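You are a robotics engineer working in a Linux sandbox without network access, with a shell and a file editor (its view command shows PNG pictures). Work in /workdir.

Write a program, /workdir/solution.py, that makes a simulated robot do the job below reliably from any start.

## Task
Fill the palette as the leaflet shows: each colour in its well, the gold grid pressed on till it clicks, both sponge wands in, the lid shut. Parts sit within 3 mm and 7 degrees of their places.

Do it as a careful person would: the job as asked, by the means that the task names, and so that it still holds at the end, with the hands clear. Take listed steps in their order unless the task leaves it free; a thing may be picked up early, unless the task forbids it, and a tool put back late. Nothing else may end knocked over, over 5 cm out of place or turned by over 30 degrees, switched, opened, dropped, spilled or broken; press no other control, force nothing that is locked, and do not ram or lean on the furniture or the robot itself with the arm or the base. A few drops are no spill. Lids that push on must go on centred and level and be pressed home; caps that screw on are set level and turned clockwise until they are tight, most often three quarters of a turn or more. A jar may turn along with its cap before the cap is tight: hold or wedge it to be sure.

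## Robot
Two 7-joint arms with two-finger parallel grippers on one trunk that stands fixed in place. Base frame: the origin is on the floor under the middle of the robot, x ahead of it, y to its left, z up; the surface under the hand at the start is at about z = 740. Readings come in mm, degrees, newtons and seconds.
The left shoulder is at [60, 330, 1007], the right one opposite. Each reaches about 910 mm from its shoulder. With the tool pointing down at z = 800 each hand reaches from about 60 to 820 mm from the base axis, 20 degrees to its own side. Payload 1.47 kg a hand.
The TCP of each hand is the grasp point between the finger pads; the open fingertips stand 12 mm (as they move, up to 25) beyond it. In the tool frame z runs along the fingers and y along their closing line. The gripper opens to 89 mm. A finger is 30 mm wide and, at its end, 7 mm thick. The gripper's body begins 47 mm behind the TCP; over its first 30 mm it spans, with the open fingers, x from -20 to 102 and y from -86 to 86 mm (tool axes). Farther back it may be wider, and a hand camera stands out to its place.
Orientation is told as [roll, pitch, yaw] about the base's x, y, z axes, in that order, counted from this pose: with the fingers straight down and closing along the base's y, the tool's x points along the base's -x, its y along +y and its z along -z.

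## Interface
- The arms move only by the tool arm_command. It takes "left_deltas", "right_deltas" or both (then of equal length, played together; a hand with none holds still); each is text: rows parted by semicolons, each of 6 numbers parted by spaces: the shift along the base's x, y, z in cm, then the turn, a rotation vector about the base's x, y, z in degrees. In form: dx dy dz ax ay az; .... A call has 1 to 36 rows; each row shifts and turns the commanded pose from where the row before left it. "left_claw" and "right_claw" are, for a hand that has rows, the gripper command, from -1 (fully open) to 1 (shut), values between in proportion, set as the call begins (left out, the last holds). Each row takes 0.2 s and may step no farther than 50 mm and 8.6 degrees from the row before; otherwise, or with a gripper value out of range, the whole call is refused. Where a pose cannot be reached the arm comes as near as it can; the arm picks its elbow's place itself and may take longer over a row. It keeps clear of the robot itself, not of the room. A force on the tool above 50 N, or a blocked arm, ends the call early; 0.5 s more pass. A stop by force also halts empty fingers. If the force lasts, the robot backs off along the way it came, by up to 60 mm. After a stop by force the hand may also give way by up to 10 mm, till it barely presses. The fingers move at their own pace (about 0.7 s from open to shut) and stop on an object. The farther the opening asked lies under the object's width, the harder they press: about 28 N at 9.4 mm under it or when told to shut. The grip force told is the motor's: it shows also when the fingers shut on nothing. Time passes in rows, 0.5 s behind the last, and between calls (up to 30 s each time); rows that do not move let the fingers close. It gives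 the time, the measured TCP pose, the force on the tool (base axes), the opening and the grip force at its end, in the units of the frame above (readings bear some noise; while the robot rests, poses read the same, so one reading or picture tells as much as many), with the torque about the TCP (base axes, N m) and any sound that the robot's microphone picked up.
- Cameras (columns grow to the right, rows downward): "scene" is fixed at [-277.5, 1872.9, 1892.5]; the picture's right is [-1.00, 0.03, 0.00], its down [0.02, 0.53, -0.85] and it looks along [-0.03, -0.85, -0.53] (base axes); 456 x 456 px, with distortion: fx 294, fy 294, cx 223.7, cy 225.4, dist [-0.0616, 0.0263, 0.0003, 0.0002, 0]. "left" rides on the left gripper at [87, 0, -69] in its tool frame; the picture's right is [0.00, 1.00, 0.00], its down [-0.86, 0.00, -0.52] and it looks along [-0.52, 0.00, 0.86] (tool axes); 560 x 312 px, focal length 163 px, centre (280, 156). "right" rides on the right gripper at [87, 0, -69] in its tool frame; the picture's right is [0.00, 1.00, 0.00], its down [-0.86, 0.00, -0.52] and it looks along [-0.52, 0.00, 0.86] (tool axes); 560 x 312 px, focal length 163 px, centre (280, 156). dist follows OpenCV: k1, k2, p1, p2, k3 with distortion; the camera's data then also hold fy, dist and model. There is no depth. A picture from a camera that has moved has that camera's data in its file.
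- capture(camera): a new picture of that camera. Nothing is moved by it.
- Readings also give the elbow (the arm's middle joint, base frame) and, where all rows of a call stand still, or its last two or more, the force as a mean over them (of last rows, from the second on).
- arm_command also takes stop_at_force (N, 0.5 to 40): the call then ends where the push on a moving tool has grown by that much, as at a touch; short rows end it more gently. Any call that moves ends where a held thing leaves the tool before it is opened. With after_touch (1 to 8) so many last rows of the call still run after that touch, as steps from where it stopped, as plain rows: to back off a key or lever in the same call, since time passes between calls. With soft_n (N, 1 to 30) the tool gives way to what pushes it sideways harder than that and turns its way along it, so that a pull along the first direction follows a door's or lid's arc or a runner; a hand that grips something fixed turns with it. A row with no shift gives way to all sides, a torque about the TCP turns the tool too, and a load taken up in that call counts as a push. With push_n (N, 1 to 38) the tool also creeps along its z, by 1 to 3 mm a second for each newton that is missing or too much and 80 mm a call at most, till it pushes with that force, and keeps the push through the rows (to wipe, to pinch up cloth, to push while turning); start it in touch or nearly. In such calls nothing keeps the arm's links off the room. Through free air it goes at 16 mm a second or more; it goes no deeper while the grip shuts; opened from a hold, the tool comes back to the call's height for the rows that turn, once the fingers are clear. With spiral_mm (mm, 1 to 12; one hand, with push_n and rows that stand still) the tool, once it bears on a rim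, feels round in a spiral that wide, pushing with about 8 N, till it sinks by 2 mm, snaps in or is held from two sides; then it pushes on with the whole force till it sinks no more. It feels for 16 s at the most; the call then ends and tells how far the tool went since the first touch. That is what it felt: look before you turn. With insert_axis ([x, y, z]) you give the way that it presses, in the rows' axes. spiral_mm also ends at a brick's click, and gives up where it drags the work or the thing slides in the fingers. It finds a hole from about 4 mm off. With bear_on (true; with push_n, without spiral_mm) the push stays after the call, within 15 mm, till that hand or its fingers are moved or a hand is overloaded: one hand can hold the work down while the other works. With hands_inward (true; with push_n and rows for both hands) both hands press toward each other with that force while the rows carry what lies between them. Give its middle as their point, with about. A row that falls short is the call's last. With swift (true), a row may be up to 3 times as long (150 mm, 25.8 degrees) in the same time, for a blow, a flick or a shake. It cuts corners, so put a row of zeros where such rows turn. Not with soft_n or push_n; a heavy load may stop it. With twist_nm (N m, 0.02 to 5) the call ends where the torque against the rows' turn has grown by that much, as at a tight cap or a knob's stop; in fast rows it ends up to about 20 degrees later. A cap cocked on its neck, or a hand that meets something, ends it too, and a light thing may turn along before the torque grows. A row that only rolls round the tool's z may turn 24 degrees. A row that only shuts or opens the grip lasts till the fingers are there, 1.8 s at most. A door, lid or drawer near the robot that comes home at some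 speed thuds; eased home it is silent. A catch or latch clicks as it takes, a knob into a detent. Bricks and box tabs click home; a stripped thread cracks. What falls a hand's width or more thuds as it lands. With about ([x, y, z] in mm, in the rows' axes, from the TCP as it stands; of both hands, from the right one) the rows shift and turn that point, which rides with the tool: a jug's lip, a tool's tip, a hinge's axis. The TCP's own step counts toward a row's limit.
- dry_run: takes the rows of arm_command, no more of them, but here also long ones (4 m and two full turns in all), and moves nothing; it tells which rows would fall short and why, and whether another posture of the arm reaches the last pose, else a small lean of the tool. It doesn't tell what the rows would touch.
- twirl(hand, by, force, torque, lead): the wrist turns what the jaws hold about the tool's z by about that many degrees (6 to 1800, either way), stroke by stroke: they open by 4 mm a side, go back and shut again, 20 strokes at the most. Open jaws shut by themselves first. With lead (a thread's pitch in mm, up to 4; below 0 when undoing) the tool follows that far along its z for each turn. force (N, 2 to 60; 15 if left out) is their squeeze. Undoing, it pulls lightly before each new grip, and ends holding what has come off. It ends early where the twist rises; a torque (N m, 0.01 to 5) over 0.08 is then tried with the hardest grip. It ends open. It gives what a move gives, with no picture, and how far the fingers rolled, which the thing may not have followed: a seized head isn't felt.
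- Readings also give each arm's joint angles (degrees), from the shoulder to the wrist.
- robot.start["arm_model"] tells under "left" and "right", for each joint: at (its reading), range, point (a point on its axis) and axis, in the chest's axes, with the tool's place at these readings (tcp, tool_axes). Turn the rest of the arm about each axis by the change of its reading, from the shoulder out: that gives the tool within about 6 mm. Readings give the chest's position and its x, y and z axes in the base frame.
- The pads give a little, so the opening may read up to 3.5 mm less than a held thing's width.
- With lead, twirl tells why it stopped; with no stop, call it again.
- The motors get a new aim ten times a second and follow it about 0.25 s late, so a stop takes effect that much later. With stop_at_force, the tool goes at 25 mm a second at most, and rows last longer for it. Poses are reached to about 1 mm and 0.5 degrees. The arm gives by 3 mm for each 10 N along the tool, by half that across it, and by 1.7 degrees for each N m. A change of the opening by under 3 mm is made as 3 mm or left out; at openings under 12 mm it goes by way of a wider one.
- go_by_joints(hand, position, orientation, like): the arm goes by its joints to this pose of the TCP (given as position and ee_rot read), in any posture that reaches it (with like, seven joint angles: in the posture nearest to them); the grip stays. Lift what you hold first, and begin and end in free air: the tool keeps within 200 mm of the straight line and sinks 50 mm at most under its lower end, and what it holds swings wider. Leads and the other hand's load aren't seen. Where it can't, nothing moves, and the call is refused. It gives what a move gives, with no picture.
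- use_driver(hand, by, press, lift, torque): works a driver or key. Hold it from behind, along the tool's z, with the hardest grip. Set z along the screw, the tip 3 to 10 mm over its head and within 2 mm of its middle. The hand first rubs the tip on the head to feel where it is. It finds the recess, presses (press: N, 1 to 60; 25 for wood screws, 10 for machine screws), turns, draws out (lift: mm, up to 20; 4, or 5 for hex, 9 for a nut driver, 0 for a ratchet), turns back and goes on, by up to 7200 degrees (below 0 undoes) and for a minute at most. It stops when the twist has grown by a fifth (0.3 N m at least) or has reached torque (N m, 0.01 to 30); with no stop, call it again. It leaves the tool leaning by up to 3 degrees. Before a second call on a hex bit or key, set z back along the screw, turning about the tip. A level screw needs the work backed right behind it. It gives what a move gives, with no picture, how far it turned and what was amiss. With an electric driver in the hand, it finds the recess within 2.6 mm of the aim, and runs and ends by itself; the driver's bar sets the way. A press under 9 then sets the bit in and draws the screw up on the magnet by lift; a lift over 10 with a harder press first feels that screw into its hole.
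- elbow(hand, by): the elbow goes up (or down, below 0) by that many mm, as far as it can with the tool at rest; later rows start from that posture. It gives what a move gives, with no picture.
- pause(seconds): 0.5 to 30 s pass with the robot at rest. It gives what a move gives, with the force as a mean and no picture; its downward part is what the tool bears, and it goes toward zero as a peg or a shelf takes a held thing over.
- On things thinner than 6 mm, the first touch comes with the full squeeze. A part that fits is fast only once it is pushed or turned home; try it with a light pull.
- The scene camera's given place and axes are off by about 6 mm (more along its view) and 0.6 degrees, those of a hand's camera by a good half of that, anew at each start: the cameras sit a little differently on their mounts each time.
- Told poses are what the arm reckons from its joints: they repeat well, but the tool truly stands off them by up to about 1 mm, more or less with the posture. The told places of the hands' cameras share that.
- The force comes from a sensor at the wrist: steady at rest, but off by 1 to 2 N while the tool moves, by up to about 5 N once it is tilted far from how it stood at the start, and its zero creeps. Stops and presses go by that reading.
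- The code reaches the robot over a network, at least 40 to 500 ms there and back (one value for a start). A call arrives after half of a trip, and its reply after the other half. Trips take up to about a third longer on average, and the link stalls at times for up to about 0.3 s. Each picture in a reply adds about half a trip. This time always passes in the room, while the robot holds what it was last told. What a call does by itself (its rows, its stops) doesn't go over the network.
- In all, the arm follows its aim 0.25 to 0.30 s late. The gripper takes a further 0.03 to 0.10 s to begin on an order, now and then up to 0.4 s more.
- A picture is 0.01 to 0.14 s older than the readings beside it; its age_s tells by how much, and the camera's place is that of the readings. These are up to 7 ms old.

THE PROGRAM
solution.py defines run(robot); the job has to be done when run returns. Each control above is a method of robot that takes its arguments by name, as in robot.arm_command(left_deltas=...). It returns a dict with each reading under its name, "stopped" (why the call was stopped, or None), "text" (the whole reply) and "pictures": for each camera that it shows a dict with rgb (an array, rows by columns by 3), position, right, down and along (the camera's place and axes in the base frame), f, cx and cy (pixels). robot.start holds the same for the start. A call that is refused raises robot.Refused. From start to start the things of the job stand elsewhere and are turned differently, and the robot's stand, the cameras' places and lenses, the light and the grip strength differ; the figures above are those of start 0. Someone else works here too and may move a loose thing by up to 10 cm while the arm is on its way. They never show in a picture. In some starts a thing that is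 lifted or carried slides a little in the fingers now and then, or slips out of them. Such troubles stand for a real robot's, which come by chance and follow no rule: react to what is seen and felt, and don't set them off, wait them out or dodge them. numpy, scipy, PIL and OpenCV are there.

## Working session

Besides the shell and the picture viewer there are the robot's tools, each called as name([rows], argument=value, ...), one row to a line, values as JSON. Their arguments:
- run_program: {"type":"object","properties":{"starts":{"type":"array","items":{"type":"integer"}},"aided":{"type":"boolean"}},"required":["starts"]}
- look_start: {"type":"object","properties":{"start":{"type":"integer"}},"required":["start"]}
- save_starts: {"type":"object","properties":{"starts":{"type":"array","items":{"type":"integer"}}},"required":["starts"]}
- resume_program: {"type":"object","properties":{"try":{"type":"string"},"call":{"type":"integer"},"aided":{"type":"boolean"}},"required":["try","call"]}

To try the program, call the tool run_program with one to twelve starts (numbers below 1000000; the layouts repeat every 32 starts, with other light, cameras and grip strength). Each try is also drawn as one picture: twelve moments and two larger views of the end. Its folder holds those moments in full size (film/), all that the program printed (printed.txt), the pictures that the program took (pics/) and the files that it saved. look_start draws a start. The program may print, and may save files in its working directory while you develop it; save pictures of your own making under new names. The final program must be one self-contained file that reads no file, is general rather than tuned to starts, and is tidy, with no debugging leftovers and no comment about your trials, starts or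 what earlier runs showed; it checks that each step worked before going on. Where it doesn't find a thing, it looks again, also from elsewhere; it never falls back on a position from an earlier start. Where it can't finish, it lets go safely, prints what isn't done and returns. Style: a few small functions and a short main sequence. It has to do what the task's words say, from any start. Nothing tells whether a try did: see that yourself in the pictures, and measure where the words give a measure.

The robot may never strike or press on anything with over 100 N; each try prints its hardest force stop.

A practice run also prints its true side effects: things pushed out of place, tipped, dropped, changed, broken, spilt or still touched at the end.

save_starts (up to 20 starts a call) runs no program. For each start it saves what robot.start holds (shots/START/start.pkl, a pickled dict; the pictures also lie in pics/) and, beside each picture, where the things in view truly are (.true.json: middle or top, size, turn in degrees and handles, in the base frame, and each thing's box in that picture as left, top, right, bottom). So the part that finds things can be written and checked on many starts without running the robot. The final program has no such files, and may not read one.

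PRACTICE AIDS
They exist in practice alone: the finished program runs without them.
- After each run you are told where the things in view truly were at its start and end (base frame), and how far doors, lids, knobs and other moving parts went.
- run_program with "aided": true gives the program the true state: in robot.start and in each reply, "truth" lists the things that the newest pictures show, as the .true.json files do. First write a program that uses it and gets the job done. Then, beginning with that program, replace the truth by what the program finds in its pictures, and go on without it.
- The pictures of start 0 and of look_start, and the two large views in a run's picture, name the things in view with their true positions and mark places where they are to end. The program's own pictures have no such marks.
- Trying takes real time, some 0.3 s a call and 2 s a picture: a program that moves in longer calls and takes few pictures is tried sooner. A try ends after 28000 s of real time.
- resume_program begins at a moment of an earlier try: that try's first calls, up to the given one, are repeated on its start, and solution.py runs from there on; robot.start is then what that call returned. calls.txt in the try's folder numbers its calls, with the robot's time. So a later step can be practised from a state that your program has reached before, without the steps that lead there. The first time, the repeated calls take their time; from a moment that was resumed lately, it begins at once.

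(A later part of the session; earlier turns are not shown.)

```bash
cd /workdir && ls runs/046_start2111/pics/*.png | sed 's/.*\///' | tr '\n' ' '; ls tools; sed -n 780,1130p core.py
```

```text
000_left.png 000_right.png 000_scene.png 005_left.png 008_left.png 010_left.png 013_left.png 019_right.png 023_right.png 025_right.png 029_right.png 032_right.png 034_right.png 039_left.png 058_right.png 071_right.png 081_right.png 084_right.png 097_right.png 107_right.png 110_right.png 128_right.png 130_right.png 132_right.png 135_right.png 139_left.png 141_left.png 143_left.png 146_left.png 150_right.png 154_right.png 156_right.png 159_right.png 162_right.png 164_right.png 169_right.png 171_right.png 173_right.png 175_right.png 180_left.png 182_left.png 184_left.png 187_left.png 190_right.png 192_right.png 196_right.png 198_right.png 200_right.png 202_right.png 207_right.png 209_right.png 211_right.png 213_right.png 217_left.png 219_left.png 221_left.png 223_left.png 227_right.png 230_right.png 232_right.png 235_right.png 237_right.png 239_right.png 245_right.png 247_right.png 249_right.png 251_right.png 257_left.png 259_left.png 261_left.png 263_left.png 268_right.png 270_right.png 273_right.png 275_right.png 277_right.png 279_right.png 285_right.png 287_right.png 289_right.png 291_right.png 295_left.png 297_left.png 299_left.png 301_left.png 305_right.png 309_right.png 311_right.png 314_right.png 316_right.png 318_right.png 323_right.png 325_right.png 327_right.png 329_right.png 333_left.png 335_left.png 338_left.png 340_left.png 343_right.png 345_right.png 348_right.png 350_right.png 352_right.png 354_right.png 359_right.png 361_right.png 363_right.png 365_right.png 368_left.png 371_left.png 373_left.png 375_left.png 378_right.png 381_right.png 383_right.png 386_right.png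 388_right.png 390_right.png 396_right.png 398_right.png 400_right.png 402_right.png 406_left.png 409_left.png 411_left.png 413_left.png 416_right.png 419_right.png 421_right.png 424_right.png 426_right.png 428_right.png 434_right.png 436_right.png 438_right.png 440_right.png 444_left.png 446_left.png 449_left.png 451_left.png 454_right.png 457_right.png 459_right.png 462_right.png 464_right.png 466_right.png 472_right.png 474_right.png 476_right.png 478_right.png 482_left.png 484_left.png 486_left.png 488_left.png 492_right.png 495_right.png 497_right.png 500_right.png 502_right.png 504_right.png 508_right.png 510_right.png 512_right.png 514_right.png 519_left.png 521_left.png 523_left.png 525_left.png 528_right.png 530_right.png 533_right.png 535_right.png 537_right.png 539_right.png 544_right.png 546_right.png 548_right.png 550_right.png 553_left.png 555_left.png 557_left.png 559_left.png 562_right.png 565_right.png 567_right.png 571_right.png 573_right.png 575_right.png 580_right.png 582_right.png 584_right.png 586_right.png 591_left.png 593_left.png 595_left.png 598_left.png 602_right.png 604_right.png 607_right.png 609_right.png 611_right.png 613_right.png 618_right.png 620_right.png 622_right.png 624_right.png 628_left.png 630_left.png 632_left.png 634_left.png 638_right.png 640_right.png 643_right.png 645_right.png 647_right.png 649_right.png 653_right.png 655_right.png 657_right.png 660_right.png 663_left.png 665_left.png 667_left.png 669_left.png 673_right.png 675_right.png 678_right.png 680_right.png 682_right.png 684_right.png __pycache__
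bright.json
cal0.py
crop.py
dazsol.py
devsol.py
drops.py
dv.py
exp.py
geo.py
gridlog.py
jt.py
lay.py
lf.py
m1.py
mont.py
mounts.pkl
plan0.py
plan1.py
rec.py
rimsol.py
score.py
show.py
spy.py
stage.py
stagesol.py
sub.py
t1.py
t10.py
t11.py
t12.py
t13.py
t14.py
t15.py
t16.py
t17.py
t18.py
t2.py
t20.py
t21.py
t22.py
t23.py
t24.py
t25.py
t26.py
t27.py
t28.py
t29.py
t3.py
t30.py
t31.py
t32.py
t33.py
t34.py
t35.py
t36.py
t4.py
t40.py
t41.py
t42.py
t43.py
t44.py
t45.py
t5.py
t50.py
t51.py
t52.py
t53.py
t54.py
t55.py
t56.py
t57.py
t58.py
t59.py
t6.py
t60.py
t61.py
t62.py
t63.py
t64.py
t65.py
t7.py
t8.py
t9.py
tr.sh
tru.py
truth.py
wandsol.py
class Grip(NamedTuple):
    """A way to hold a part: where it sits in the tool's axes, the tool's yaw against the part's,
    the tool's lean about its closing line (tilt) and across it (roll), and how awkward all this is."""
    anchor: np.ndarray
    twist: float
    tilt: float = 0.0
    roll: float = 0.0
    cost: float = 0.0

    def pose(self, side, place, rise=0.0):
        """The hand's pose at the part's place, or drawn back from there till it is so much higher."""
        upright = turn(0, 0, place[3] + self.twist)
        lean = upright @ (self.roll, self.tilt, 0) + np.r_[place[4:], 0, 0, 0][:3]
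        pose = make_pose(place, place[3] + self.twist, lean)
        pose[:3] += upright @ (rise * np.tan(np.radians(self.tilt)), 0, rise) - axes_of(pose) @ self.anchor
        return for_arm(side, pose)


def at_fingertips(width, depth, tilt=0.0, aside=4.0):
    """Where a point sits in the tool's axes when the fingertips' lowest edge is at a depth under it."""
    return np.array([-15 * np.sign(tilt), 0, tip_of(width)]) + turn(0, -tilt, 0) @ (aside * np.sign(tilt), 0, -depth)


class Part:
    """A loose part. Its place is None while it is held or lost.

    Its home is given in the case's axes, and so is the lowest level to which the fingertips may bring it there.
    Each kind tells its spans and symmetry; the tool's yaws to take it and to seat it (twists, seat_twists);
    the fingers' openings (approach, squeeze, width, release); its height when laid out (found_at);
    how far over its home it may be let go (seat_play), and how far off that it may seem to sit (leeway).
    """
    centred_axes = [1]

    def __init__(self, name, home, lowest=-2.0):
        self.name, self.home, self.lowest = name, home, lowest
        self.place, self.lie, self.seated = None, FLAT, False
        self.lost_at, self.searches = None, 0
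        self.least_width = (self.squeeze + self.width) / 2

    def lose(self, near):
        self.place, self.seated, self.lost_at, self.searches = None, False, near[:3], 0

    def found(self, place, lie=FLAT):
        """Takes note of a place whose height was measured. Tells whether there is one."""
        if place is not None:
            bench_height = TABLE - self.spans[2][0]
            level = place[2] < bench_height + 2.5 and np.linalg.norm(place[4:]) < 2
            self.place = np.array([*place[:2], bench_height, place[3]]) if level else place
            self.lie = ASKEW if lie == FLAT and not level else lie
        return place is not None

    def goal(self, case, back=0.0):
        x, y, z, yaw = self.home
        return np.array([*at(case, x - back, y, z), case[3] + yaw])

    def is_near(self, place, other, distance, angle):
        turned = abs(wrap(place[3] - other[3], self.symmetry))
        return np.linalg.norm(place[:2] - other[:2]) < distance and turned < angle

    def is_home(self, case, place):
        goal = self.goal(case)
        return self.is_near(place, goal, self.leeway, 7) and abs(place[2] - goal[2]) < 4.5

    def fills(self, opening):
        """Whether fingers that were told to squeeze have the part between them."""
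        return self.least_width < opening < self.width + 2.5

    def load(self, grip):
        """The held part as a block in the tool's axes, once these are turned by the yaw given with it."""
        corners = np.array(list(itertools.product(*self.spans))) @ turn(0, grip.tilt, 0) @ DOWN
        corners += turn(0, 0, self.twists[0]) @ grip.anchor
        return self.twists[0], np.stack([corners.min(0), corners.max(0)], 1).reshape(1, 6)

    def seen_held(self, view, anchor):
        """Where a view shows the held part in the tool's axes. None if it has slid far."""
        return anchor


class Pan(Part):
    symmetry, twists, seat_twists = 90, (0, 90, 180, 270), (0,)
    squeeze, width, release = 20.0, 28.0, 32.0
    found_at, seat_play, leeway = TABLE + PAN_HEIGHT, 3.0, 4.0
    STEEP = 60

    def __init__(self, colour, well):
        super().__init__(f"{colour} pan", (*well, 4, 0))
        self.colour = colour

    @property
    def spans(self):
        return (-14, 14), (-14, 14), (-28 if self.lie == UPRIGHT else -PAN_HEIGHT, 0)

    @property
    def approach(self):
        return 38.0 if self.lie == ASKEW else 44.0

    def grips(self):
        if self.lie == UPRIGHT:
            return [Grip(at_fingertips(self.width, 12.0), twist, cost=twist / 6) for twist in (0, 180)]
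        steep = [Grip(at_fingertips(self.width, 6.8, self.STEEP, 5.0), twist, self.STEEP) for twist in self.twists]
        plain = [Grip(at_fingertips(self.width, 6.0 if tilt else 5.8, tilt), twist + skew, tilt,
                      cost=abs(tilt) + 2 * abs(skew))
                 for tilt in (0, 15, -15, 25, -25, 35, -35, 45) for skew in (0, 12, -12) for twist in self.twists]
        return plain + steep * (self.lie == FACE_DOWN)

    def seen_in(self, view, case, height):
        """The pan's place in a view. Where the camera is dazzled by its face, that is the place already known."""
        found = list(find_pans(view, case, [self.colour], height).values())
        return found or [self.place] * (self.place is not None and view.dazzled_at(mesh(self.place, 10, 10, 2)))

    def seen_held(self, view, anchor):
        shift = colour_ends(view, view.tcp + view.tool @ (anchor + (13, 0, 0)), view.tool[:, 0], 8)
        return None if shift is None or abs(shift) > 2.8 else anchor + (shift - np.clip(shift / 2, -0.6, 0.6), 0, 0)

    def search(self, views, near, allowed):
        marks = [likeness(view, self.colour) for view in views]
        return self.found(sweep(views, marks, near, allowed, oblong_pattern(13.5, 13.5), 23, range(0, 90, 6), 0.25))

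    def search_upset(self, views, near, allowed, tall):
        """Looks for the pan's grey back, and then for its colour on an upright face."""
        marks = [greyness(view.tone) for view in views]
        if self.found(sweep(views, marks, near, allowed, oblong_pattern(14, 14), 23, range(0, 90, 6), 0.1), FACE_DOWN):
            return True
        for view in views:
            view.blank(tall)
        marks = [likeness(view, self.colour) for view in views]
        return self.found(find_upright(views, marks, near, allowed), UPRIGHT)


class Grid(Part):
    """Held by a crossing of its bars, with a finger in each of two openings that meet there."""
    spans, symmetry, twists, seat_twists = ((-61, 61), (-61, 61), (-8, 0)), 90, (45, 135, 225, 315), (45, 135, 225, 315)
    approach, squeeze, width, release = 46.7, 32.0, 40.7, 46.7
    found_at, seat_play, leeway = TABLE + 8, 2.0, 4.5
    centred_axes = [0, 1]

    def grips(self):
        crossing = at_fingertips(self.width, 5.3)
        return [Grip(crossing + (0, side, 0), twist) for side in (-26.9, 26.9) for twist in self.twists]

    def seen_in(self, view, case, height):
        place = find_grid([view], case, height)
        return [] if place is None else [place]

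    def search(self, views, near, allowed):
        marks = [likeness(view, "gold") for view in views]
        place = sweep(views, marks, near, allowed, grid_pattern, 110, range(0, 90, 3), 0.2, 4)
        return place is not None and self.found(fit_edges(views, place, GRID_EDGES, GOLDNESS, level=False))


class Wand(Part):
    spans, symmetry, twists, seat_twists = ((-44, 44), (-4, 4), (-4.5, 4)), 180, (0, 180), (0, 180)
    squeeze, width, release = 0.0, 5.8, 10.0
    found_at, seat_play, leeway = TABLE + 15, 12.0, 3.5

    @property
    def approach(self):
        return 16.0 if self.lie == ASKEW else 28.0

    def grips(self):
        leans = [(0, roll) for roll in (0, 12, -12, 24, -24, 34, -34)] + [(tilt, 0) for tilt in (20, -20, 35, -35)]
        ways = [(*lean, depth, 0) for lean in leans for depth in (3.8, 2.2)]
        if self.lie == ASKEW:
            ways += [(tilt, 0, 3.8, shift) for tilt in (0, 20, -20, 35, -35) for shift in range(-24, 25, 6) if shift]
        return [Grip(at_fingertips(self.width, depth + 3 * bool(tilt), tilt) + turn(0, -tilt, 0) @ (shift, 0, 0),
                     twist, tilt, roll, cost=abs(tilt) + abs(roll) + abs(shift) + 5 * (3.8 - depth))
                for tilt, roll, depth, shift in ways for twist in self.twists]

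    def seen_in(self, view, case, height):
        return find_wands(view, case, height)

    def seen_held(self, view, anchor):
        shift = colour_ends(view, view.tcp + view.tool @ (anchor + (27.4, 0, -2.5)), view.tool[:, 0], 1.5)
        return None if shift is None or abs(shift) > 6 else anchor + (shift - np.clip(shift / 2, -0.8, 0.8), 0, 0)

    def search(self, views, near, allowed):
        marks = [likeness(view, "handle") for view in views]
        return self.found(sweep(views, marks, near, allowed, oblong_pattern(27.4, 3), 33, range(0, 180, 4), 0.2))


# ---- The bench ----

FLOOR = [block(np.array([500, 0, TABLE, 0]), (-600, 600), (-900, 900), (-40, 0))]


class Bench:
    """What is known of the things on the bench, and the ways between them."""

    def __init__(self, hands, case):
        self.hands, self.case, self.nest = hands, case, case
        self.active, self.wanted = None, None
        self.lid = LID_OPEN
        self.leaflet = np.array([*at(case, 208, 0, -12), case[3]])
        self.pans = [Pan(colour, well) for colour, well in zip(COLOURS, WELLS)]
        self.grid = Grid("gold grid", (-0.6, 0, 9, 0))
        self.wands = [Wand("inner wand", (-70, 0, 2.5, 90), 8.3), Wand("outer wand", (-84.3, 0, 2.5, 90), 3.0)]
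        self.parts = [*self.pans, self.grid, *self.wands]
        self.rest = []
        self.shunned = []
        hands["right"].arm.elbow_bound = case[1] - 270

    def tall_things(self, lid=None):
        """The lid, the leaflet, the row of bottles and the wall, as boxes."""
        hinge = np.array([*at(self.case, *HINGE), self.case[3]])
        return [block(hinge, (-LID_LENGTH - 3, 4), (-64, 64), (-2, 5), turn(0, self.lid if lid is None else lid, 0)),
                block(self.leaflet, (-6, 100), (-330, 330), (0, 320), turn(0, 27, 0)),
                block(self.case, (-215, 115), (345, 560), (-12, 82)),
                block(self.case, (-400, 500), (-500, -415), (-12, 900))]

    def rest_boxes(self, part=None):
        """The wands' rest: as a whole, or for a wand that has left its notches, as a plate with two ribs."""
        if not isinstance(part, Wand) or part.place is None:
            return [block(wand, (-44, 44), (-18, 18), (-15, 3)) for wand in self.rest]
        if part.lie == FLAT and part.place[2] > TABLE + 12:
            return []
        return [block(wand, x, (-22, 22), (-15, top)) for wand in self.rest
                for x, top in (((-35, 35), -11), ((-26, -18), 3), ((18, 26), 3))]

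    def low_things(self, but=None):
        """The case in its nest, the wands' rest and the parts, as boxes."""
        spans = [((-109, 84), (-85, 85), (-12, -6)), ((-104, 72), (-70, 70), (-12, 0)), ((-95, -61), (-61, 61), (0, 8))]
        return ([block(self.case, *span) for span in spans] + self.rest_boxes(but)
                + [block(part.place, *part.spans) for part in self.parts if part is not but and part.place is not None])

    def heard(self, sound):
        return any(sound in hand.sounds for hand in self.hands.values())

    def all_things(self):
        return FLOOR + self.tall_things() + self.low_things()

    def pose(self, x, y, height, yaw, lean=(0.0, 0.0)):
        """A pose given in the case's axes, at a height over the bench."""
        return make_pose([*at(self.case, x, y)[:2], TABLE + height], self.case[3] + yaw, lean)

    def detours(self, start, goal):
        """Ways from a pose to another, the shortest first: straight, round the case, over the lid."""
        spots = [start[:3], goal[:3]] + [at(self.case, x, y) for x in (-130, -40, 120) for y in (-190, 0, 190)]
        ways = [[goal]]
        for height in (max(start[2], goal[2]), TABLE + 140, TABLE + 235):
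            ends = [make_pose([*pose[:2], max(height, pose[2])], pose[3], pose[4:]) for pose in (start, goal)]
            ways.append([*ends, goal])
            for spot in spots:
                first, last = (make_pose([*spot[:2], height], pose[3], pose[4:]) for pose in (start, goal))
                ways += [[ends[0], *middle, ends[1], goal] for middle in ([first], [last], [first, last])]
        for side in (-170, 170):
            first, last = (pose + (0, self.case[1] + side - pose[1], 0, 0, 0, 0) for pose in (start, goal))
            ways += [[first, goal], [last, goal], [first, last, goal]]
        return sorted(ways, key=lambda way: sum(np.linalg.norm(step[:3]) + abs(step[3]) + 10 * step.any()
                                                for step in np.diff([start, *way], axis=0)))

    def way(self, hand, goal, opening=None):
        """The rows of a way to a pose that keeps clear of things and within the arm's reach, or None."""
        boxes, ends = self.all_things(), np.array([hand.aim, goal])
        room, slack = hand.room(ends, boxes, opening) - 1.5, min(8.0, posture(hand.side, hand.aim)[1] - 2)
        ways = self.detours(hand.aim, goal) if gaps(goal, hand.blocks(opening), self.tall_things())[0] > 0 else []
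        for margin, stride in ((12.0, 30.0 if hand.load else 45.0), (2.5, 15.0)):
            for way in ways:
                poses = along([hand.aim, *way], 15)
                needed = np.min(room + 0.2 * np.linalg.norm(poses[:, None, :3] - ends[:, :3], axis=-1), 1)
                if (within_reach(hand.side, poses[1:], slack).all()
                        and np.all(hand.room(poses, boxes, opening) > np.minimum(needed, margin))):
                    return along([hand.aim, *way], stride)
        return None

    def fly(self, hand, goal, opening=None):
        """Takes a hand to a pose, and minds its elbow on the way."""
        poses = self.way(hand, for_arm(hand.side, goal), opening)
        if poses is None:
            raise Trouble(f"no clear way for the {hand.side} hand")
        while len(poses):
            if hand.good_for(poses) < len(poses) and hand.room(hand.aim, self.all_things())[0] > 18:
                hand.swivel(poses)
            count = max(hand.good_for(poses), 3)
            hand.follow(poses[:count], opening, 48.0)
            poses = poses[count:]

    def park(self, hand):
        spot = np.array([340, 480 if hand.side == "left" else self.case[1] - 260, TABLE + 280])
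        self.fly(hand, make_pose(spot, middle_yaw(hand.side, spot) + (-100 if hand.side == "left" else 100)))

    def travel(self, hand, goal, opening=None):
        """Takes a hand to a pose, with the other one out of its way."""
        if hand is not self.active:
            self.park(self.hands["left" if hand.side == "right" else "right"])
            self.active = hand
        self.fly(hand, goal, opening)

    def sightings(self, part, view, height):
        """The places in a view that may be this part's, being no other part's."""
        taken = [other.place for other in self.parts if other is not part and other.place is not None
                 and type(other) is type(part)]
        return [place for place in part.seen_in(view, self.case, height)
                if all(np.linalg.norm(place[:2] - other[:2]) > 9 for other in taken)]

    def locate(self, part, views):
        """Takes a part to lie flat where the most views show it so. Tells whether any does."""
        seen = [(view.eye, place) for view in views for place in self.sightings(part, view, part.found_at)]
        groups = [[ray for ray in seen if np.linalg.norm(ray[1][:2] - place[:2]) < 22] for _, place in seen]
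        if groups:
            _, part.place = min(max(groups, key=len), key=lambda ray: np.linalg.norm(ray[1][:3] - ray[0]))
            part.lie = FLAT
        return bool(groups)

    def stops_round(self, point):
        """Poses from which the working hand's camera sees a point from four sides."""
        hand, stops = self.active, []
        for yaw in middle_yaw(hand.side, point) + np.array([-135, -45, 45, 135]):
            poses = np.array([make_pose(at(np.array([*point[:2], TABLE + height, yaw]), ahead), yaw)
                              for height in (100, 150, 200, 250) for ahead in (0, -60, 60)])
            good = within_reach(hand.side, poses) & (hand.room(poses, self.all_things(), OPEN) > 12)
            stops += [(hand.side, pose) for pose in poses[good][:1]]
        return stops

    def pale_things(self):
        """What may be taken for a pan's back: the cream pan, the wands' rest and the bench in the grid's openings."""
        cream, grid = self.pans[0].place, self.grid.place
        return ([(cream, 22)] * (cream is not None) + [(np.mean(self.rest or [0 * self.case], 0), 14)]
                + [(at(grid, *well), 9) for well in WELLS if grid is not None])

    def vacant(self, lookalikes, points):
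        """Which points are on the bench, before the leaflet and off the lookalikes (places, each with a radius)."""
        apart = [np.linalg.norm(points[..., :2] - place[:2], axis=-1) > radius for place, radius in lookalikes]
        return np.all([on_bench(self.case, points), in_local(self.leaflet, points)[..., 0] < -13, *apart], 0)

    def note_pans(self, view):
        """Takes note of loose pans that a view shows somewhere new."""
        loose = {pan.colour: pan for pan in self.pans if not pan.seated and pan.place is not None and pan.lie == FLAT}
        for colour, place in find_pans(view, self.case, list(loose)).items():
            if all(np.linalg.norm(place[:2] - pan.place[:2]) > 12 for pan in loose.values()):
                loose[colour].place = place

    def remeasure(self, views):
        """Follows the case within the play that it has in its nest: by its own edges, or by the grid on it."""
        rise, play, *marks = (8, 2.0, GRID_EDGES, GOLDNESS) if self.grid.seated else (0, 1.3, CASE_EDGES, DARKNESS)
        middle = self.nest + (0, 0, rise, 0)
        place = fit_edges(views, middle, *marks) if views else None
        if place is not None:
            self.case = self.nest + np.clip(place - middle, -play, play)

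    def workable(self, hand, part, place, grips, tall, low):
        """The grips with which a hand can work at a place, the best first, each with its cost there.

        The hand has to keep off tall things. It costs much if the wrist comes close to them,
        or if the fingers may meet low things as they creep down.
        """
        poses = np.array([[grip.pose(hand.side, place, rise) for grip in grips] for rise in (0, CLEARANCE, HOVER)])
        blocks = hand_blocks(part.approach)
        span, slack, crook, _ = posture(hand.side, poses)
        clear = np.min([gaps(row, blocks, boxes) for row, boxes in zip(poses, (tall, tall + low, tall + low))], 0)
        room = np.min([clear, gaps(poses[0], blocks, tall + low), *wrist_gaps(hand.side, poses, tall)], 0)
        possible = within_reach(hand.side, poses).all(0) & (clear > 2.5) & (gaps(poses[0], blocks, FLOOR) > 0.2)
```

```bash
cd /workdir && sed -n 1130,1600p core.py
```

```text
        possible = within_reach(hand.side, poses).all(0) & (clear > 2.5) & (gaps(poses[0], blocks, FLOOR) > 0.2)
        crossing = poses[0, :, 1] * (-1 if hand.side == "left" else 1)
        costs = (np.interp(room, (-20, 2.4, 2.5, 10), (600, 160, 22, 0)) + 0.5 * np.maximum(25 - slack.min(0), 0)
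                 + np.maximum(span.max(0) - 625, 0) + 5 * np.maximum(15 - crook.min(0), 0)
                 + 0.4 * np.maximum(crossing - 150, 0))
        for side, pose in self.shunned:
            costs += 80 * (side == hand.side) * (np.abs(poses[2] - pose).max(1) < 20)
        options = [(cost + grip.cost, grip) for cost, grip, good in zip(costs, grips, possible) if good]
        return sorted(options, key=lambda option: option[0])

    def sequels(self, hand, part, place, grip):
        """How a part taken with a grip can be set down where it is wanted, as (cost, grip, place).

        That is in its home; or, for a pan that lies face down, on its edge on the same spot.
        """
        if part.lie == FACE_DOWN:
            grips = [grip._replace(tilt=grip.tilt - 90)] * (grip.tilt == Pan.STEEP)
            goal, low = np.array([*place[:2], TABLE + 14, place[3]]), self.low_things(part)
        else:
            grips = [Grip(grip.anchor, twist) for twist in part.seat_twists if not grip.tilt]
            goal, low = part.goal(self.case), []
        options = self.workable(hand, part, goal, grips, self.tall_things(LID_OPEN), low) if grips else []
        yaw = grip.pose(hand.side, place)[3]
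        return [(cost + abs(put.pose(hand.side, goal)[3] - yaw) / 12, put, goal) for cost, put in options if cost < 160]

    def hidden(self, part):
        """Whether a part lies so close behind the open lid that no good grip gets at it."""
        x, y, _ = in_local(self.case, part.place)
        if x < HINGE[0] or abs(y) > 110:
            return False
        things = self.tall_things(LID_OPEN), self.low_things(part)
        return not any(cost < 32 for hand in self.hands.values()
                       for cost, _ in self.workable(hand, part, part.place, part.grips(), *things))

    def caged(self, part):
        """Whether a part lies in or under the loose grid."""
        if part is self.grid or self.grid.seated or self.grid.place is None:
            return False
        x, y, z = in_local(self.grid.place, part.place)
        return max(abs(x), abs(y)) < 55 and z < 4.5

    def picks(self, part, place):
        """Ways to take a part from a place, the best first, as (hand, grip, sequel's grip, sequel's place)."""
        options, things = [], (self.tall_things(), self.low_things(part))
        for hand in self.hands.values():
            for cost, grip in self.workable(hand, part, place, part.grips(), *things):
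                aside = (90 + abs(grip.tilt) / 2, None, None)
                more, *sequel = min(self.sequels(hand, part, place, grip), key=lambda way: way[0], default=aside)
                options.append((cost + more + 12 * (hand is not self.active), hand, grip, *sequel))
        return [option[1:] for option in sorted(options, key=lambda option: option[0])]

    def free_spot(self, hand, part, grip):
        """A clear place on the bench where a hand can lay a part and a plain grip take it again, and the grip there."""
        long, wide = np.array(part.spans)[:2, 1] + (36 if part.lie in (FACE_DOWN, UPRIGHT) else 18)
        spots = [np.array([*at(self.case, x, y)[:2], TABLE - part.spans[2][0], self.case[3]])
                 for x in np.arange(long - 250, 65, 24) for y in range(-312, 289, 24)]
        tall, low = self.tall_things(), self.low_things(part) + self.rest_boxes()
        space = np.array([[-long, long, -wide, wide, -50, 0]])
        room = gaps([make_pose([*spot[:2], TABLE + 2], spot[3]) for spot in spots], space, tall + low)
        middle = (hand.aim[:3] + at(self.case, -200)) / 2
        grips = [Grip(grip.anchor, twist, grip.tilt) for twist in part.twists]
        for spot in sorted(itertools.compress(spots, room > 0), key=lambda spot: np.linalg.norm(spot[:3] - middle)):
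            options = self.workable(hand, part, spot + (0, 0, 7, 0), grips, tall + low, [])
            if options and any(put and not pick.cost for _, pick, put, _ in self.picks(part, spot)[:1]):
                options.sort(key=lambda pair: pair[0] + abs(pair[1].pose(hand.side, spot)[3] - hand.aim[3]) / 12)
                for _, put in options:
                    if self.way(hand, put.pose(hand.side, spot, HOVER)) is not None:
                        return put, spot
        raise Trouble(f"no free spot for the {part.name}")


# ---- The steps of the job ----

OVER_CASE = ("right", (25, 0, 90, 0))
LEFT_STOPS = (-110, 190, 200, 20), (20, 170, 220, 180), (-90, 180, 150, 100), (-20, 170, 120, 10)
RIGHT_STOPS = ((-90, -20, 210, -260), (40, -100, 220, -180), (-110, -60, 170, -100), (-20, -190, 200, -20),
               (-130, 0, 110, -10, (0, 15)), (0, 0, 90, 0))
STOPS = [("left", stop) for stop in LEFT_STOPS] + [("right", stop) for stop in RIGHT_STOPS]


def find_case(robot, hands):
    views = [hand.view_of(robot.start) for hand in hands.values()]
    right = hands["right"]
    for change in ((0, 70, 0, -30, 0, 0), (80, 0, 0, 30, 0, 0), (-120, 0, 0, 20, 0, 0), (0, 0, -40, -50, 0, 0)):
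        case = spot_case(views)
        if case is not None:
            return case
        right.follow([right.aim + change])
        views.append(right.look())
    raise Stuck("the palette is not to be found")


def tour(bench, stops):
    """The views from those stops (a side, and a pose or its terms in the case's axes) that the hands can get to."""
    views = []
    for side, stop in stops:
        try:
            bench.travel(bench.hands[side], bench.pose(*stop) if isinstance(stop, tuple) else stop, OPEN)
            views.append(bench.hands[side].look())
        except Trouble as trouble:
            print(trouble)
    return views


def survey(bench):
    """Looks the bench over from all sides, calibrates the cameras and finds the things."""
    views = []
    for side, hand in bench.hands.items():
        own = tour(bench, [stop for stop in STOPS if stop[0] == side])
        hand.mount = calibrate(own, [find_pans(view, bench.case) for view in own])
        views += own
    case = spot_case(views)
    case = None if case is None else fit_edges(views[-6:], case, CASE_EDGES, DARKNESS)
    if case is None:
        raise Trouble("the palette can't be measured")
    bench.case, bench.nest, bench.leaflet = case, case, find_leaflet(views, case)
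    for part in bench.parts:
        bench.locate(part, views)
    bench.rest = [wand.place for wand in bench.wands if wand.place is not None]
    return True


def look_round(bench, part, near):
    """Looks for a part from all round a point. Gives whether it was found, and the views."""
    views = tour(bench, bench.stops_round(near))
    twins = [(wand.place, 9) for wand in bench.wands if part in bench.wands and wand is not part
             and wand.place is not None]
    return bool(views) and part.search(views, near, partial(bench.vacant, twins)), views


def look_for(bench, part):
    """Looks for a part from all round where it was lost, then from all over the bench, each time a little elsewhere."""
    near = bench.case if part.lost_at is None else part.lost_at
    near = at(np.array([*near[:3], 100 * part.searches]), 90 * (part.searches > 0))
    part.searches += 1
    found, views = look_round(bench, part, near)
    if found:
        return
    if bench.locate(part, tour(bench, STOPS)):
        if part in bench.wands:
            look_round(bench, part, part.place)
        return
    allowed = partial(bench.vacant, bench.pale_things())
    if not (views and part in bench.pans and part.search_upset(views, near, allowed, bench.tall_things())):
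        raise Trouble(f"the {part.name} is not to be found")


def sight(bench, hand, part, distance, angle):
    """Where the hand's camera shows a part, if that is within a distance and an angle of its place. Else None."""
    view, place = hand.look(), part.place
    bench.note_pans(view)
    for seen in bench.sightings(part, view, place[2]):
        if part.is_near(seen, place, distance, angle):
            return np.array([*seen[:3], place[3] + wrap(seen[3] - place[3], part.symmetry)])
    return None


def reach_down(hand, part, grip, place):
    """Lowers the open fingers round a part. Where it lies on the bench, they feel that and take their depth from it."""
    low = grip.pose(hand.side, place)
    spare = gaps(low, hand_blocks(part.approach), FLOOR)[0]
    low[2] -= 2 * (part.lie == ASKEW)
    grounded = spare < 4 and part.lie != ASKEW
    hand.follow([grip.pose(hand.side, place, CLEARANCE)], stride=12.0)
    if hand.touch(low - (0, 0, grounded * (spare + 5), 0, 0, 0), 4.0):
        above = hand.pose()[2] - low[2]
        if above > (3 if part.lie == FLAT else 7):
            raise Trouble(f"the fingers can't get down to the {part.name}")
        low[2] += above + (spare if grounded and above < 3 - spare else 0.7)
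    hand.settle(low)


def take(bench, part):
    """Picks a part up. Gives the hand, and the grip and the place to go on with (None if it has to be laid aside)."""
    for hand, grip, put, goal in bench.picks(part, part.place):
        hover = grip.pose(hand.side, part.place, HOVER)
        if bench.way(hand, hover, part.approach) is not None:
            break
    else:
        raise Trouble(f"there is no way to grip the {part.name}")
    bench.shunned.append((hand.side, hover))
    bench.travel(hand, hover, part.approach)
    place = sight(bench, hand, part, 7.0, 10.0) if part.lie == FLAT else part.place
    if place is None and part.lost_at is None:
        raise Trouble(f"the {part.name} is not where it was")
    if place is None:
        place, part.lie = part.place, ASKEW
    reach_down(hand, part, grip, place)
    if not part.fills(hand.grip(part.squeeze)):
        raise Trouble(f"the fingers missed the {part.name}")
    anchor = (place[:3] - hand.read("position")) @ hand.tool()
    anchor[part.centred_axes] = grip.anchor[part.centred_axes]
    hand.load, part.place, part.lost_at = (part, grip._replace(anchor=anchor)), None, None
    hand.follow([grip.pose(hand.side, place, HOVER)], stride=12.0)
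    return hand, put and put._replace(anchor=anchor), goal


def release(hand, grip, place):
    """Lets the held part go at a place and draws the hand back."""
    part, hand.load = hand.load[0], None
    part.place, part.lie = place, FLAT if part.lie == ASKEW else part.lie
    hand.grip(part.release)
    hand.follow([hand.aim + grip.pose(hand.side, place, HOVER) - grip.pose(hand.side, place)], stride=12.0)


def set_down(bench, hand, grip, spot):
    bench.fly(hand, grip.pose(hand.side, spot, HOVER))
    hand.touch(grip.pose(hand.side, spot, -5.0))
    release(hand, grip, spot)


def tip_over(bench, hand, pan):
    """Pushes the pan that the hand has just stood on its edge over onto its back."""
    middle = np.array([*pan.place[:2], TABLE + 20 + tip_of(0), hand.aim[3]])
    start, end = (make_pose(at(middle, x), middle[3]) for x in (38, 4))
    bench.fly(hand, start + (0, 0, HOVER, 0, 0, 0), 0.0)
    if not hand.touch(for_arm(hand.side, start)):
        hand.play(between(hand.aim, hand.aim + end - start, 2.0), stop_at_force=4.0)
    hand.draw_back(HOVER)
    pan.lose(pan.place)


def lay_aside(bench, hand):
    """Lays the held part on a clear spot of the bench, from where it can be taken anew."""
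    part = hand.load[0]
    set_down(bench, hand, *bench.free_spot(hand, *hand.load))
    if part.lie == UPRIGHT:
        tip_over(bench, hand, part)


def lower_home(bench, hand, part, grip):
    """Lowers the held part into its home, and feels round for that if the part bears on something first.

    The height at which the grid bears tells whether it is on the hinge or on the tray; it is then set off that.
    """
    back = 0.0
    for step in (1.4, 1.1, 0.8, 0.0):
        goal = part.goal(bench.case, back)
        hand.settle(grip.pose(hand.side, goal, CLEARANCE))
        low = grip.pose(hand.side, goal)
        hand.touch(make_pose([*low[:2], bench.case[2] + part.lowest + tip_of(part.width)], low[3]))
        above = hand.pose()[2] - low[2]
        if part is not bench.grid or above < 4.5:
            break
        back += step if above > 9 else -step
    for feels_left in (3, 2, 1, 0):
        if hand.pose()[2] < low[2] + part.seat_play:
            return
        if feels_left:
            hand.play([hand.aim] * 3, push_n=6.0, spiral_mm=4.0)
            hand.touch(hand.aim - (0, 0, 3, 0, 0, 0))
    raise Trouble(f"the {part.name} does not go in")


def seat(bench, hand, grip):
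    """Carries the held part to its home, lets it go there and checks how it sits."""
    part = hand.load[0]
    bench.fly(hand, grip.pose(hand.side, part.goal(bench.case), HOVER))
    hand.follow([grip.pose(hand.side, part.goal(bench.case), CLEARANCE)], stride=12.0)
    view = hand.look()
    anchor = part.seen_held(view, grip.anchor)
    if anchor is None or not part.fills(hand.opening()):
        raise Trouble(f"the {part.name} has moved in the fingers")
    if part in bench.pans:
        bench.remeasure([view])
    grip = grip._replace(anchor=anchor)
    lower_home(bench, hand, part, grip)
    release(hand, grip, part.goal(bench.case))
    hand.grip(part.approach)
    if sight(bench, hand, part, part.leeway, 5.0) is None:
        raise Trouble(f"the {part.name} does not sit right")
    part.seated = True


def press(bench, x, y, height, force):
    """Presses shut fingertips on what should stand so high over the case's top. Gives how much higher it does."""
    hand = bench.hands["right"]
    low = bench.pose(x, y, CASE_TOP - TABLE + height + tip_of(0), 0)
    bench.travel(hand, low + (0, 0, HOVER, 0, 0, 0), 0.0)
    hand.follow([low + (0, 0, 10, 0, 0, 0)], stride=12.0)
    hand.touch(low - (0, 0, 4, 0, 0, 0))
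    hand.play([hand.aim] * 16, push_n=force)
    excess = hand.pose()[2] - low[2]
    hand.draw_back(HOVER)
    return excess


def lid_pose(bench, angle, behind, depth):
    """The right hand's pose with the lid's edge so deep between its fingers, and its middle so far behind the edge."""
    lean = turn(0, 0, bench.case[3]) @ (0, -20, 0)
    offset = turn(*lean) @ turn(0, 0, bench.case[3]) @ (behind, 0, tip_of(24) - depth)
    return for_arm("right", make_pose(lid_edge(bench.case, angle) + offset, bench.case[3] - 90, lean))


def astride(bench, angle, push=0, depth=12.0):
    """The pose astride the standing lid: clear of it (push 0), drawing it on (-1) or pushing it back (1)."""
    slant = 12 * np.tan(np.radians(max(angle - 70, 0)))
    return lid_pose(bench, angle, {0: -slant / 2, -1: -10, 1: 10 - slant}[push], depth)


def over_lid(bench):
    """Takes the right hand over the lid's edge and measures how far the lid stands open."""
    hand = bench.hands["right"]
    for _ in range(2):
        bench.travel(hand, astride(bench, bench.lid, 0, -30.0), 24.0)
        angle = lid_angle(hand.look(), bench.case)
        if angle is not None and abs(angle - bench.lid) < 3:
            return hand
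        bench.lid = angle or LID_OPEN + LID_UPRIGHT - bench.lid
    raise Trouble("the lid is not where it should be")


def swing_lid(bench, angle):
    """Sets the open lid upright, to get at what lies behind it, or leans it back again."""
    if abs(bench.lid - angle) < 5:
        return
    hand, push = over_lid(bench), np.sign(angle - bench.lid)
    end = min(angle, LID_OPEN - 1)
    poses = [astride(bench, bench.lid), *(astride(bench, step, push) for step in np.linspace(bench.lid, end, 5)),
             astride(bench, end), astride(bench, end, 0, -30.0)]
    hand.prepare(poses)
    bench.lid = end
    hand.follow(poses, stride=6.0)
    over_lid(bench)


def shut_lid(bench):
    """Draws the lid on till it tips, eases it down on the front finger and lets it click shut."""
    hand = bench.hands["right"]
    if bench.lid and not bench.heard("click"):
        over_lid(bench)
        drawing = [astride(bench, bench.lid), *(astride(bench, step, -1) for step in np.linspace(bench.lid, 75, 5)),
                   lid_pose(bench, 65, 10, 12), lid_pose(bench, 55, 10, 12)]
        depths = {55: 13.4, 45: 13.4, 35: 13.4, 25: 12.4, 15: 10.4, 10: 8.4, 5: 6.4, 2: 4.4, 0: 1.4}
        easing = [lid_pose(bench, angle, 21, depth) for angle, depth in depths.items()]
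        hand.prepare(drawing + easing)
        hand.follow(drawing, stride=8.0)
        bench.lid = 0.0
        hand.follow(easing, 45.0, 5.0)
        hand.follow([easing[-1] - (8, 0, 0, 0, 0, 0)], stride=2.0)
        hand.follow([hand.aim + (0, 0, 50, 0, 0, 0)])
    bench.lid = 0.0
    if not bench.heard("click"):
        press(bench, -80, 0, 11.5, 12.0)
    return bench.heard("click")


def find_again(bench, part):
    """Finds a lost part. One that is in its home stays there; a pan has to feel so too, and a wand may be in either."""
    look_for(bench, part)
    for owner in bench.wands if part in bench.wands else [part]:
        seems_in = part.lie == ASKEW and not owner.seated and owner.is_home(bench.case, part.place)
        if seems_in and (part not in bench.pans or press(bench, *part.home[:3], 5.0) < 1):
            part.place, part.lie, part.lost_at = owner.place, owner.lie, owner.lost_at
            owner.place, owner.lie, owner.seated = owner.goal(bench.case), FLAT, True
            return


def move(bench, part, homeward=True):
    """Takes a part to its home if it can go there in one grip, else to where that is easier."""
    hidden = bench.hidden(part)
    swing_lid(bench, LID_UPRIGHT if hidden else LID_OPEN)
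    bench.wanted = part
    hand, grip, goal = take(bench, part)
    if hidden or not homeward or grip is None or part.lie in (ASKEW, UPRIGHT):
        lay_aside(bench, hand)
    elif part.lie == FACE_DOWN:
        set_down(bench, hand, grip, goal)
        tip_over(bench, hand, part)
    else:
        seat(bench, hand, grip)
    bench.wanted = None
    bench.shunned.pop()


def advance(bench, part):
    """Does the next thing that brings a part nearer to its home. Tells whether it is there.

    Whatever part has fallen, or lies close behind the lid, is seen to first.
    """
    loose = [other for other in bench.parts if not other.seated]
    lost = [other for other in loose if other.place is None and (other is part or other.lost_at is not None)]
    if lost:
        find_again(bench, lost[0])
    elif not part.seated:
        known = [other for other in loose if other.place is not None]
        first = [*(other for other in known if other.lie != FLAT), *filter(bench.hidden, known), part][0]
        if bench.caged(first):
            move(bench, bench.grid, homeward=False)
            first.lose(first.place)
        else:
            move(bench, first)
    return part.seated


def check_pans(bench):
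    """Measures the case anew, and takes any seated pan for lost that is not seen in its well."""
    for view in tour(bench, [OVER_CASE]):
        bench.remeasure([view])
        for pan in bench.pans:
            goal = pan.goal(bench.case)
            seen = pan.seen_in(view, bench.case, goal[2])
            if pan.seated and not any(pan.is_near(place, goal, pan.leeway, 7) for place in seen):
                pan.lose(goal)


def lay_grid(bench):
    """Goes on with the grid, and makes sure of the pans before each try. Tells whether it lies over them."""
    grid = bench.grid
    if grid.place is not None and grid.lie == FLAT and not grid.seated:
        check_pans(bench)
    return all(advance(bench, part) for part in (*bench.pans, grid))


def fit_grid(bench):
    """Lays the grid over the pans and presses on its middle bars till it clicks. If it doesn't, takes it off again."""
    persist(bench, lay_grid)
    for x, force in ((-19, 30.0), (19, 34.0), (-19, 38.0)):
        if not bench.heard("snap"):
            press(bench, x, 0, 9.0, force)
    if bench.heard("snap"):
        bench.remeasure(tour(bench, [OVER_CASE]))
        return True
    bench.grid.lose(bench.case)
    look_for(bench, bench.grid)
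    move(bench, bench.grid, homeward=False)
    return False


def check_wands(bench):
    """Takes any wand for lost that is no longer seen in its place, unless a search has just found it there."""
    for wand in [wand for wand in bench.wands if wand.place is not None and wand.lost_at is None]:
        stops = sorted(bench.stops_round(wand.place), key=lambda stop: abs(stop[1][3] - bench.active.aim[3]))
        views = (view for stop in stops[:2] for view in tour(bench, [stop]))
        seen = (place for view in views for place in wand.seen_in(view, bench.case, wand.place[2]))
        if stops and not any(wand.is_near(place, wand.place, 5.0, 7.0) for place in seen):
            print(f"the {wand.name} has been displaced")
            wand.lose(wand.place)


def lay_wands(bench):
    """Goes on with the wands, and makes sure of both before each try. Tells whether both are in."""
    check_wands(bench)
    loose = [wand for wand in bench.wands if not wand.seated]
    if loose:
        advance(bench, loose[0])
    return not loose


def recover(bench):
    """After a trouble, gets the hand clear and empty. A part that it does not hold has to be looked for."""
    hand, part = bench.active, bench.wanted
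    if hand is None:
        return
    if hand.load:
        hand.grip(part.squeeze)
    if part is not None and not hand.holds():
        part.lose(hand.aim if part.place is None else part.place)
        hand.load, bench.wanted = None, None
        hand.grip(max(hand.opening() + 4, part.release))
    hand.draw_back(np.clip(HOVER - hand.room(hand.aim, bench.all_things())[0], 1, HOVER))
    if hand.load:
        lay_aside(bench, hand)
    bench.wanted = None


def persist(bench, step, *arguments, tries=24):
    """Repeats a step till it tells that it is done. After a trouble it recovers first."""
    troubled = False
    for _ in range(tries):
        try:
```

```bash
cd /workdir && python - <<'E'
from PIL import Image
ns=['110_right','128_right','130_right','132_right','135_right','139_left','150_right','154_right','680_right','682_right','684_right','673_right']
W=Image.new('RGB',(560*3,312*4))
for i,n in enumerate(ns):
    W.paste(Image.open(f'runs/046_start2111/pics/{n}.png'),(560*(i%3),312*(i//3)))
W.save('view/a2111.png')
E
```

```text
(no output)
```

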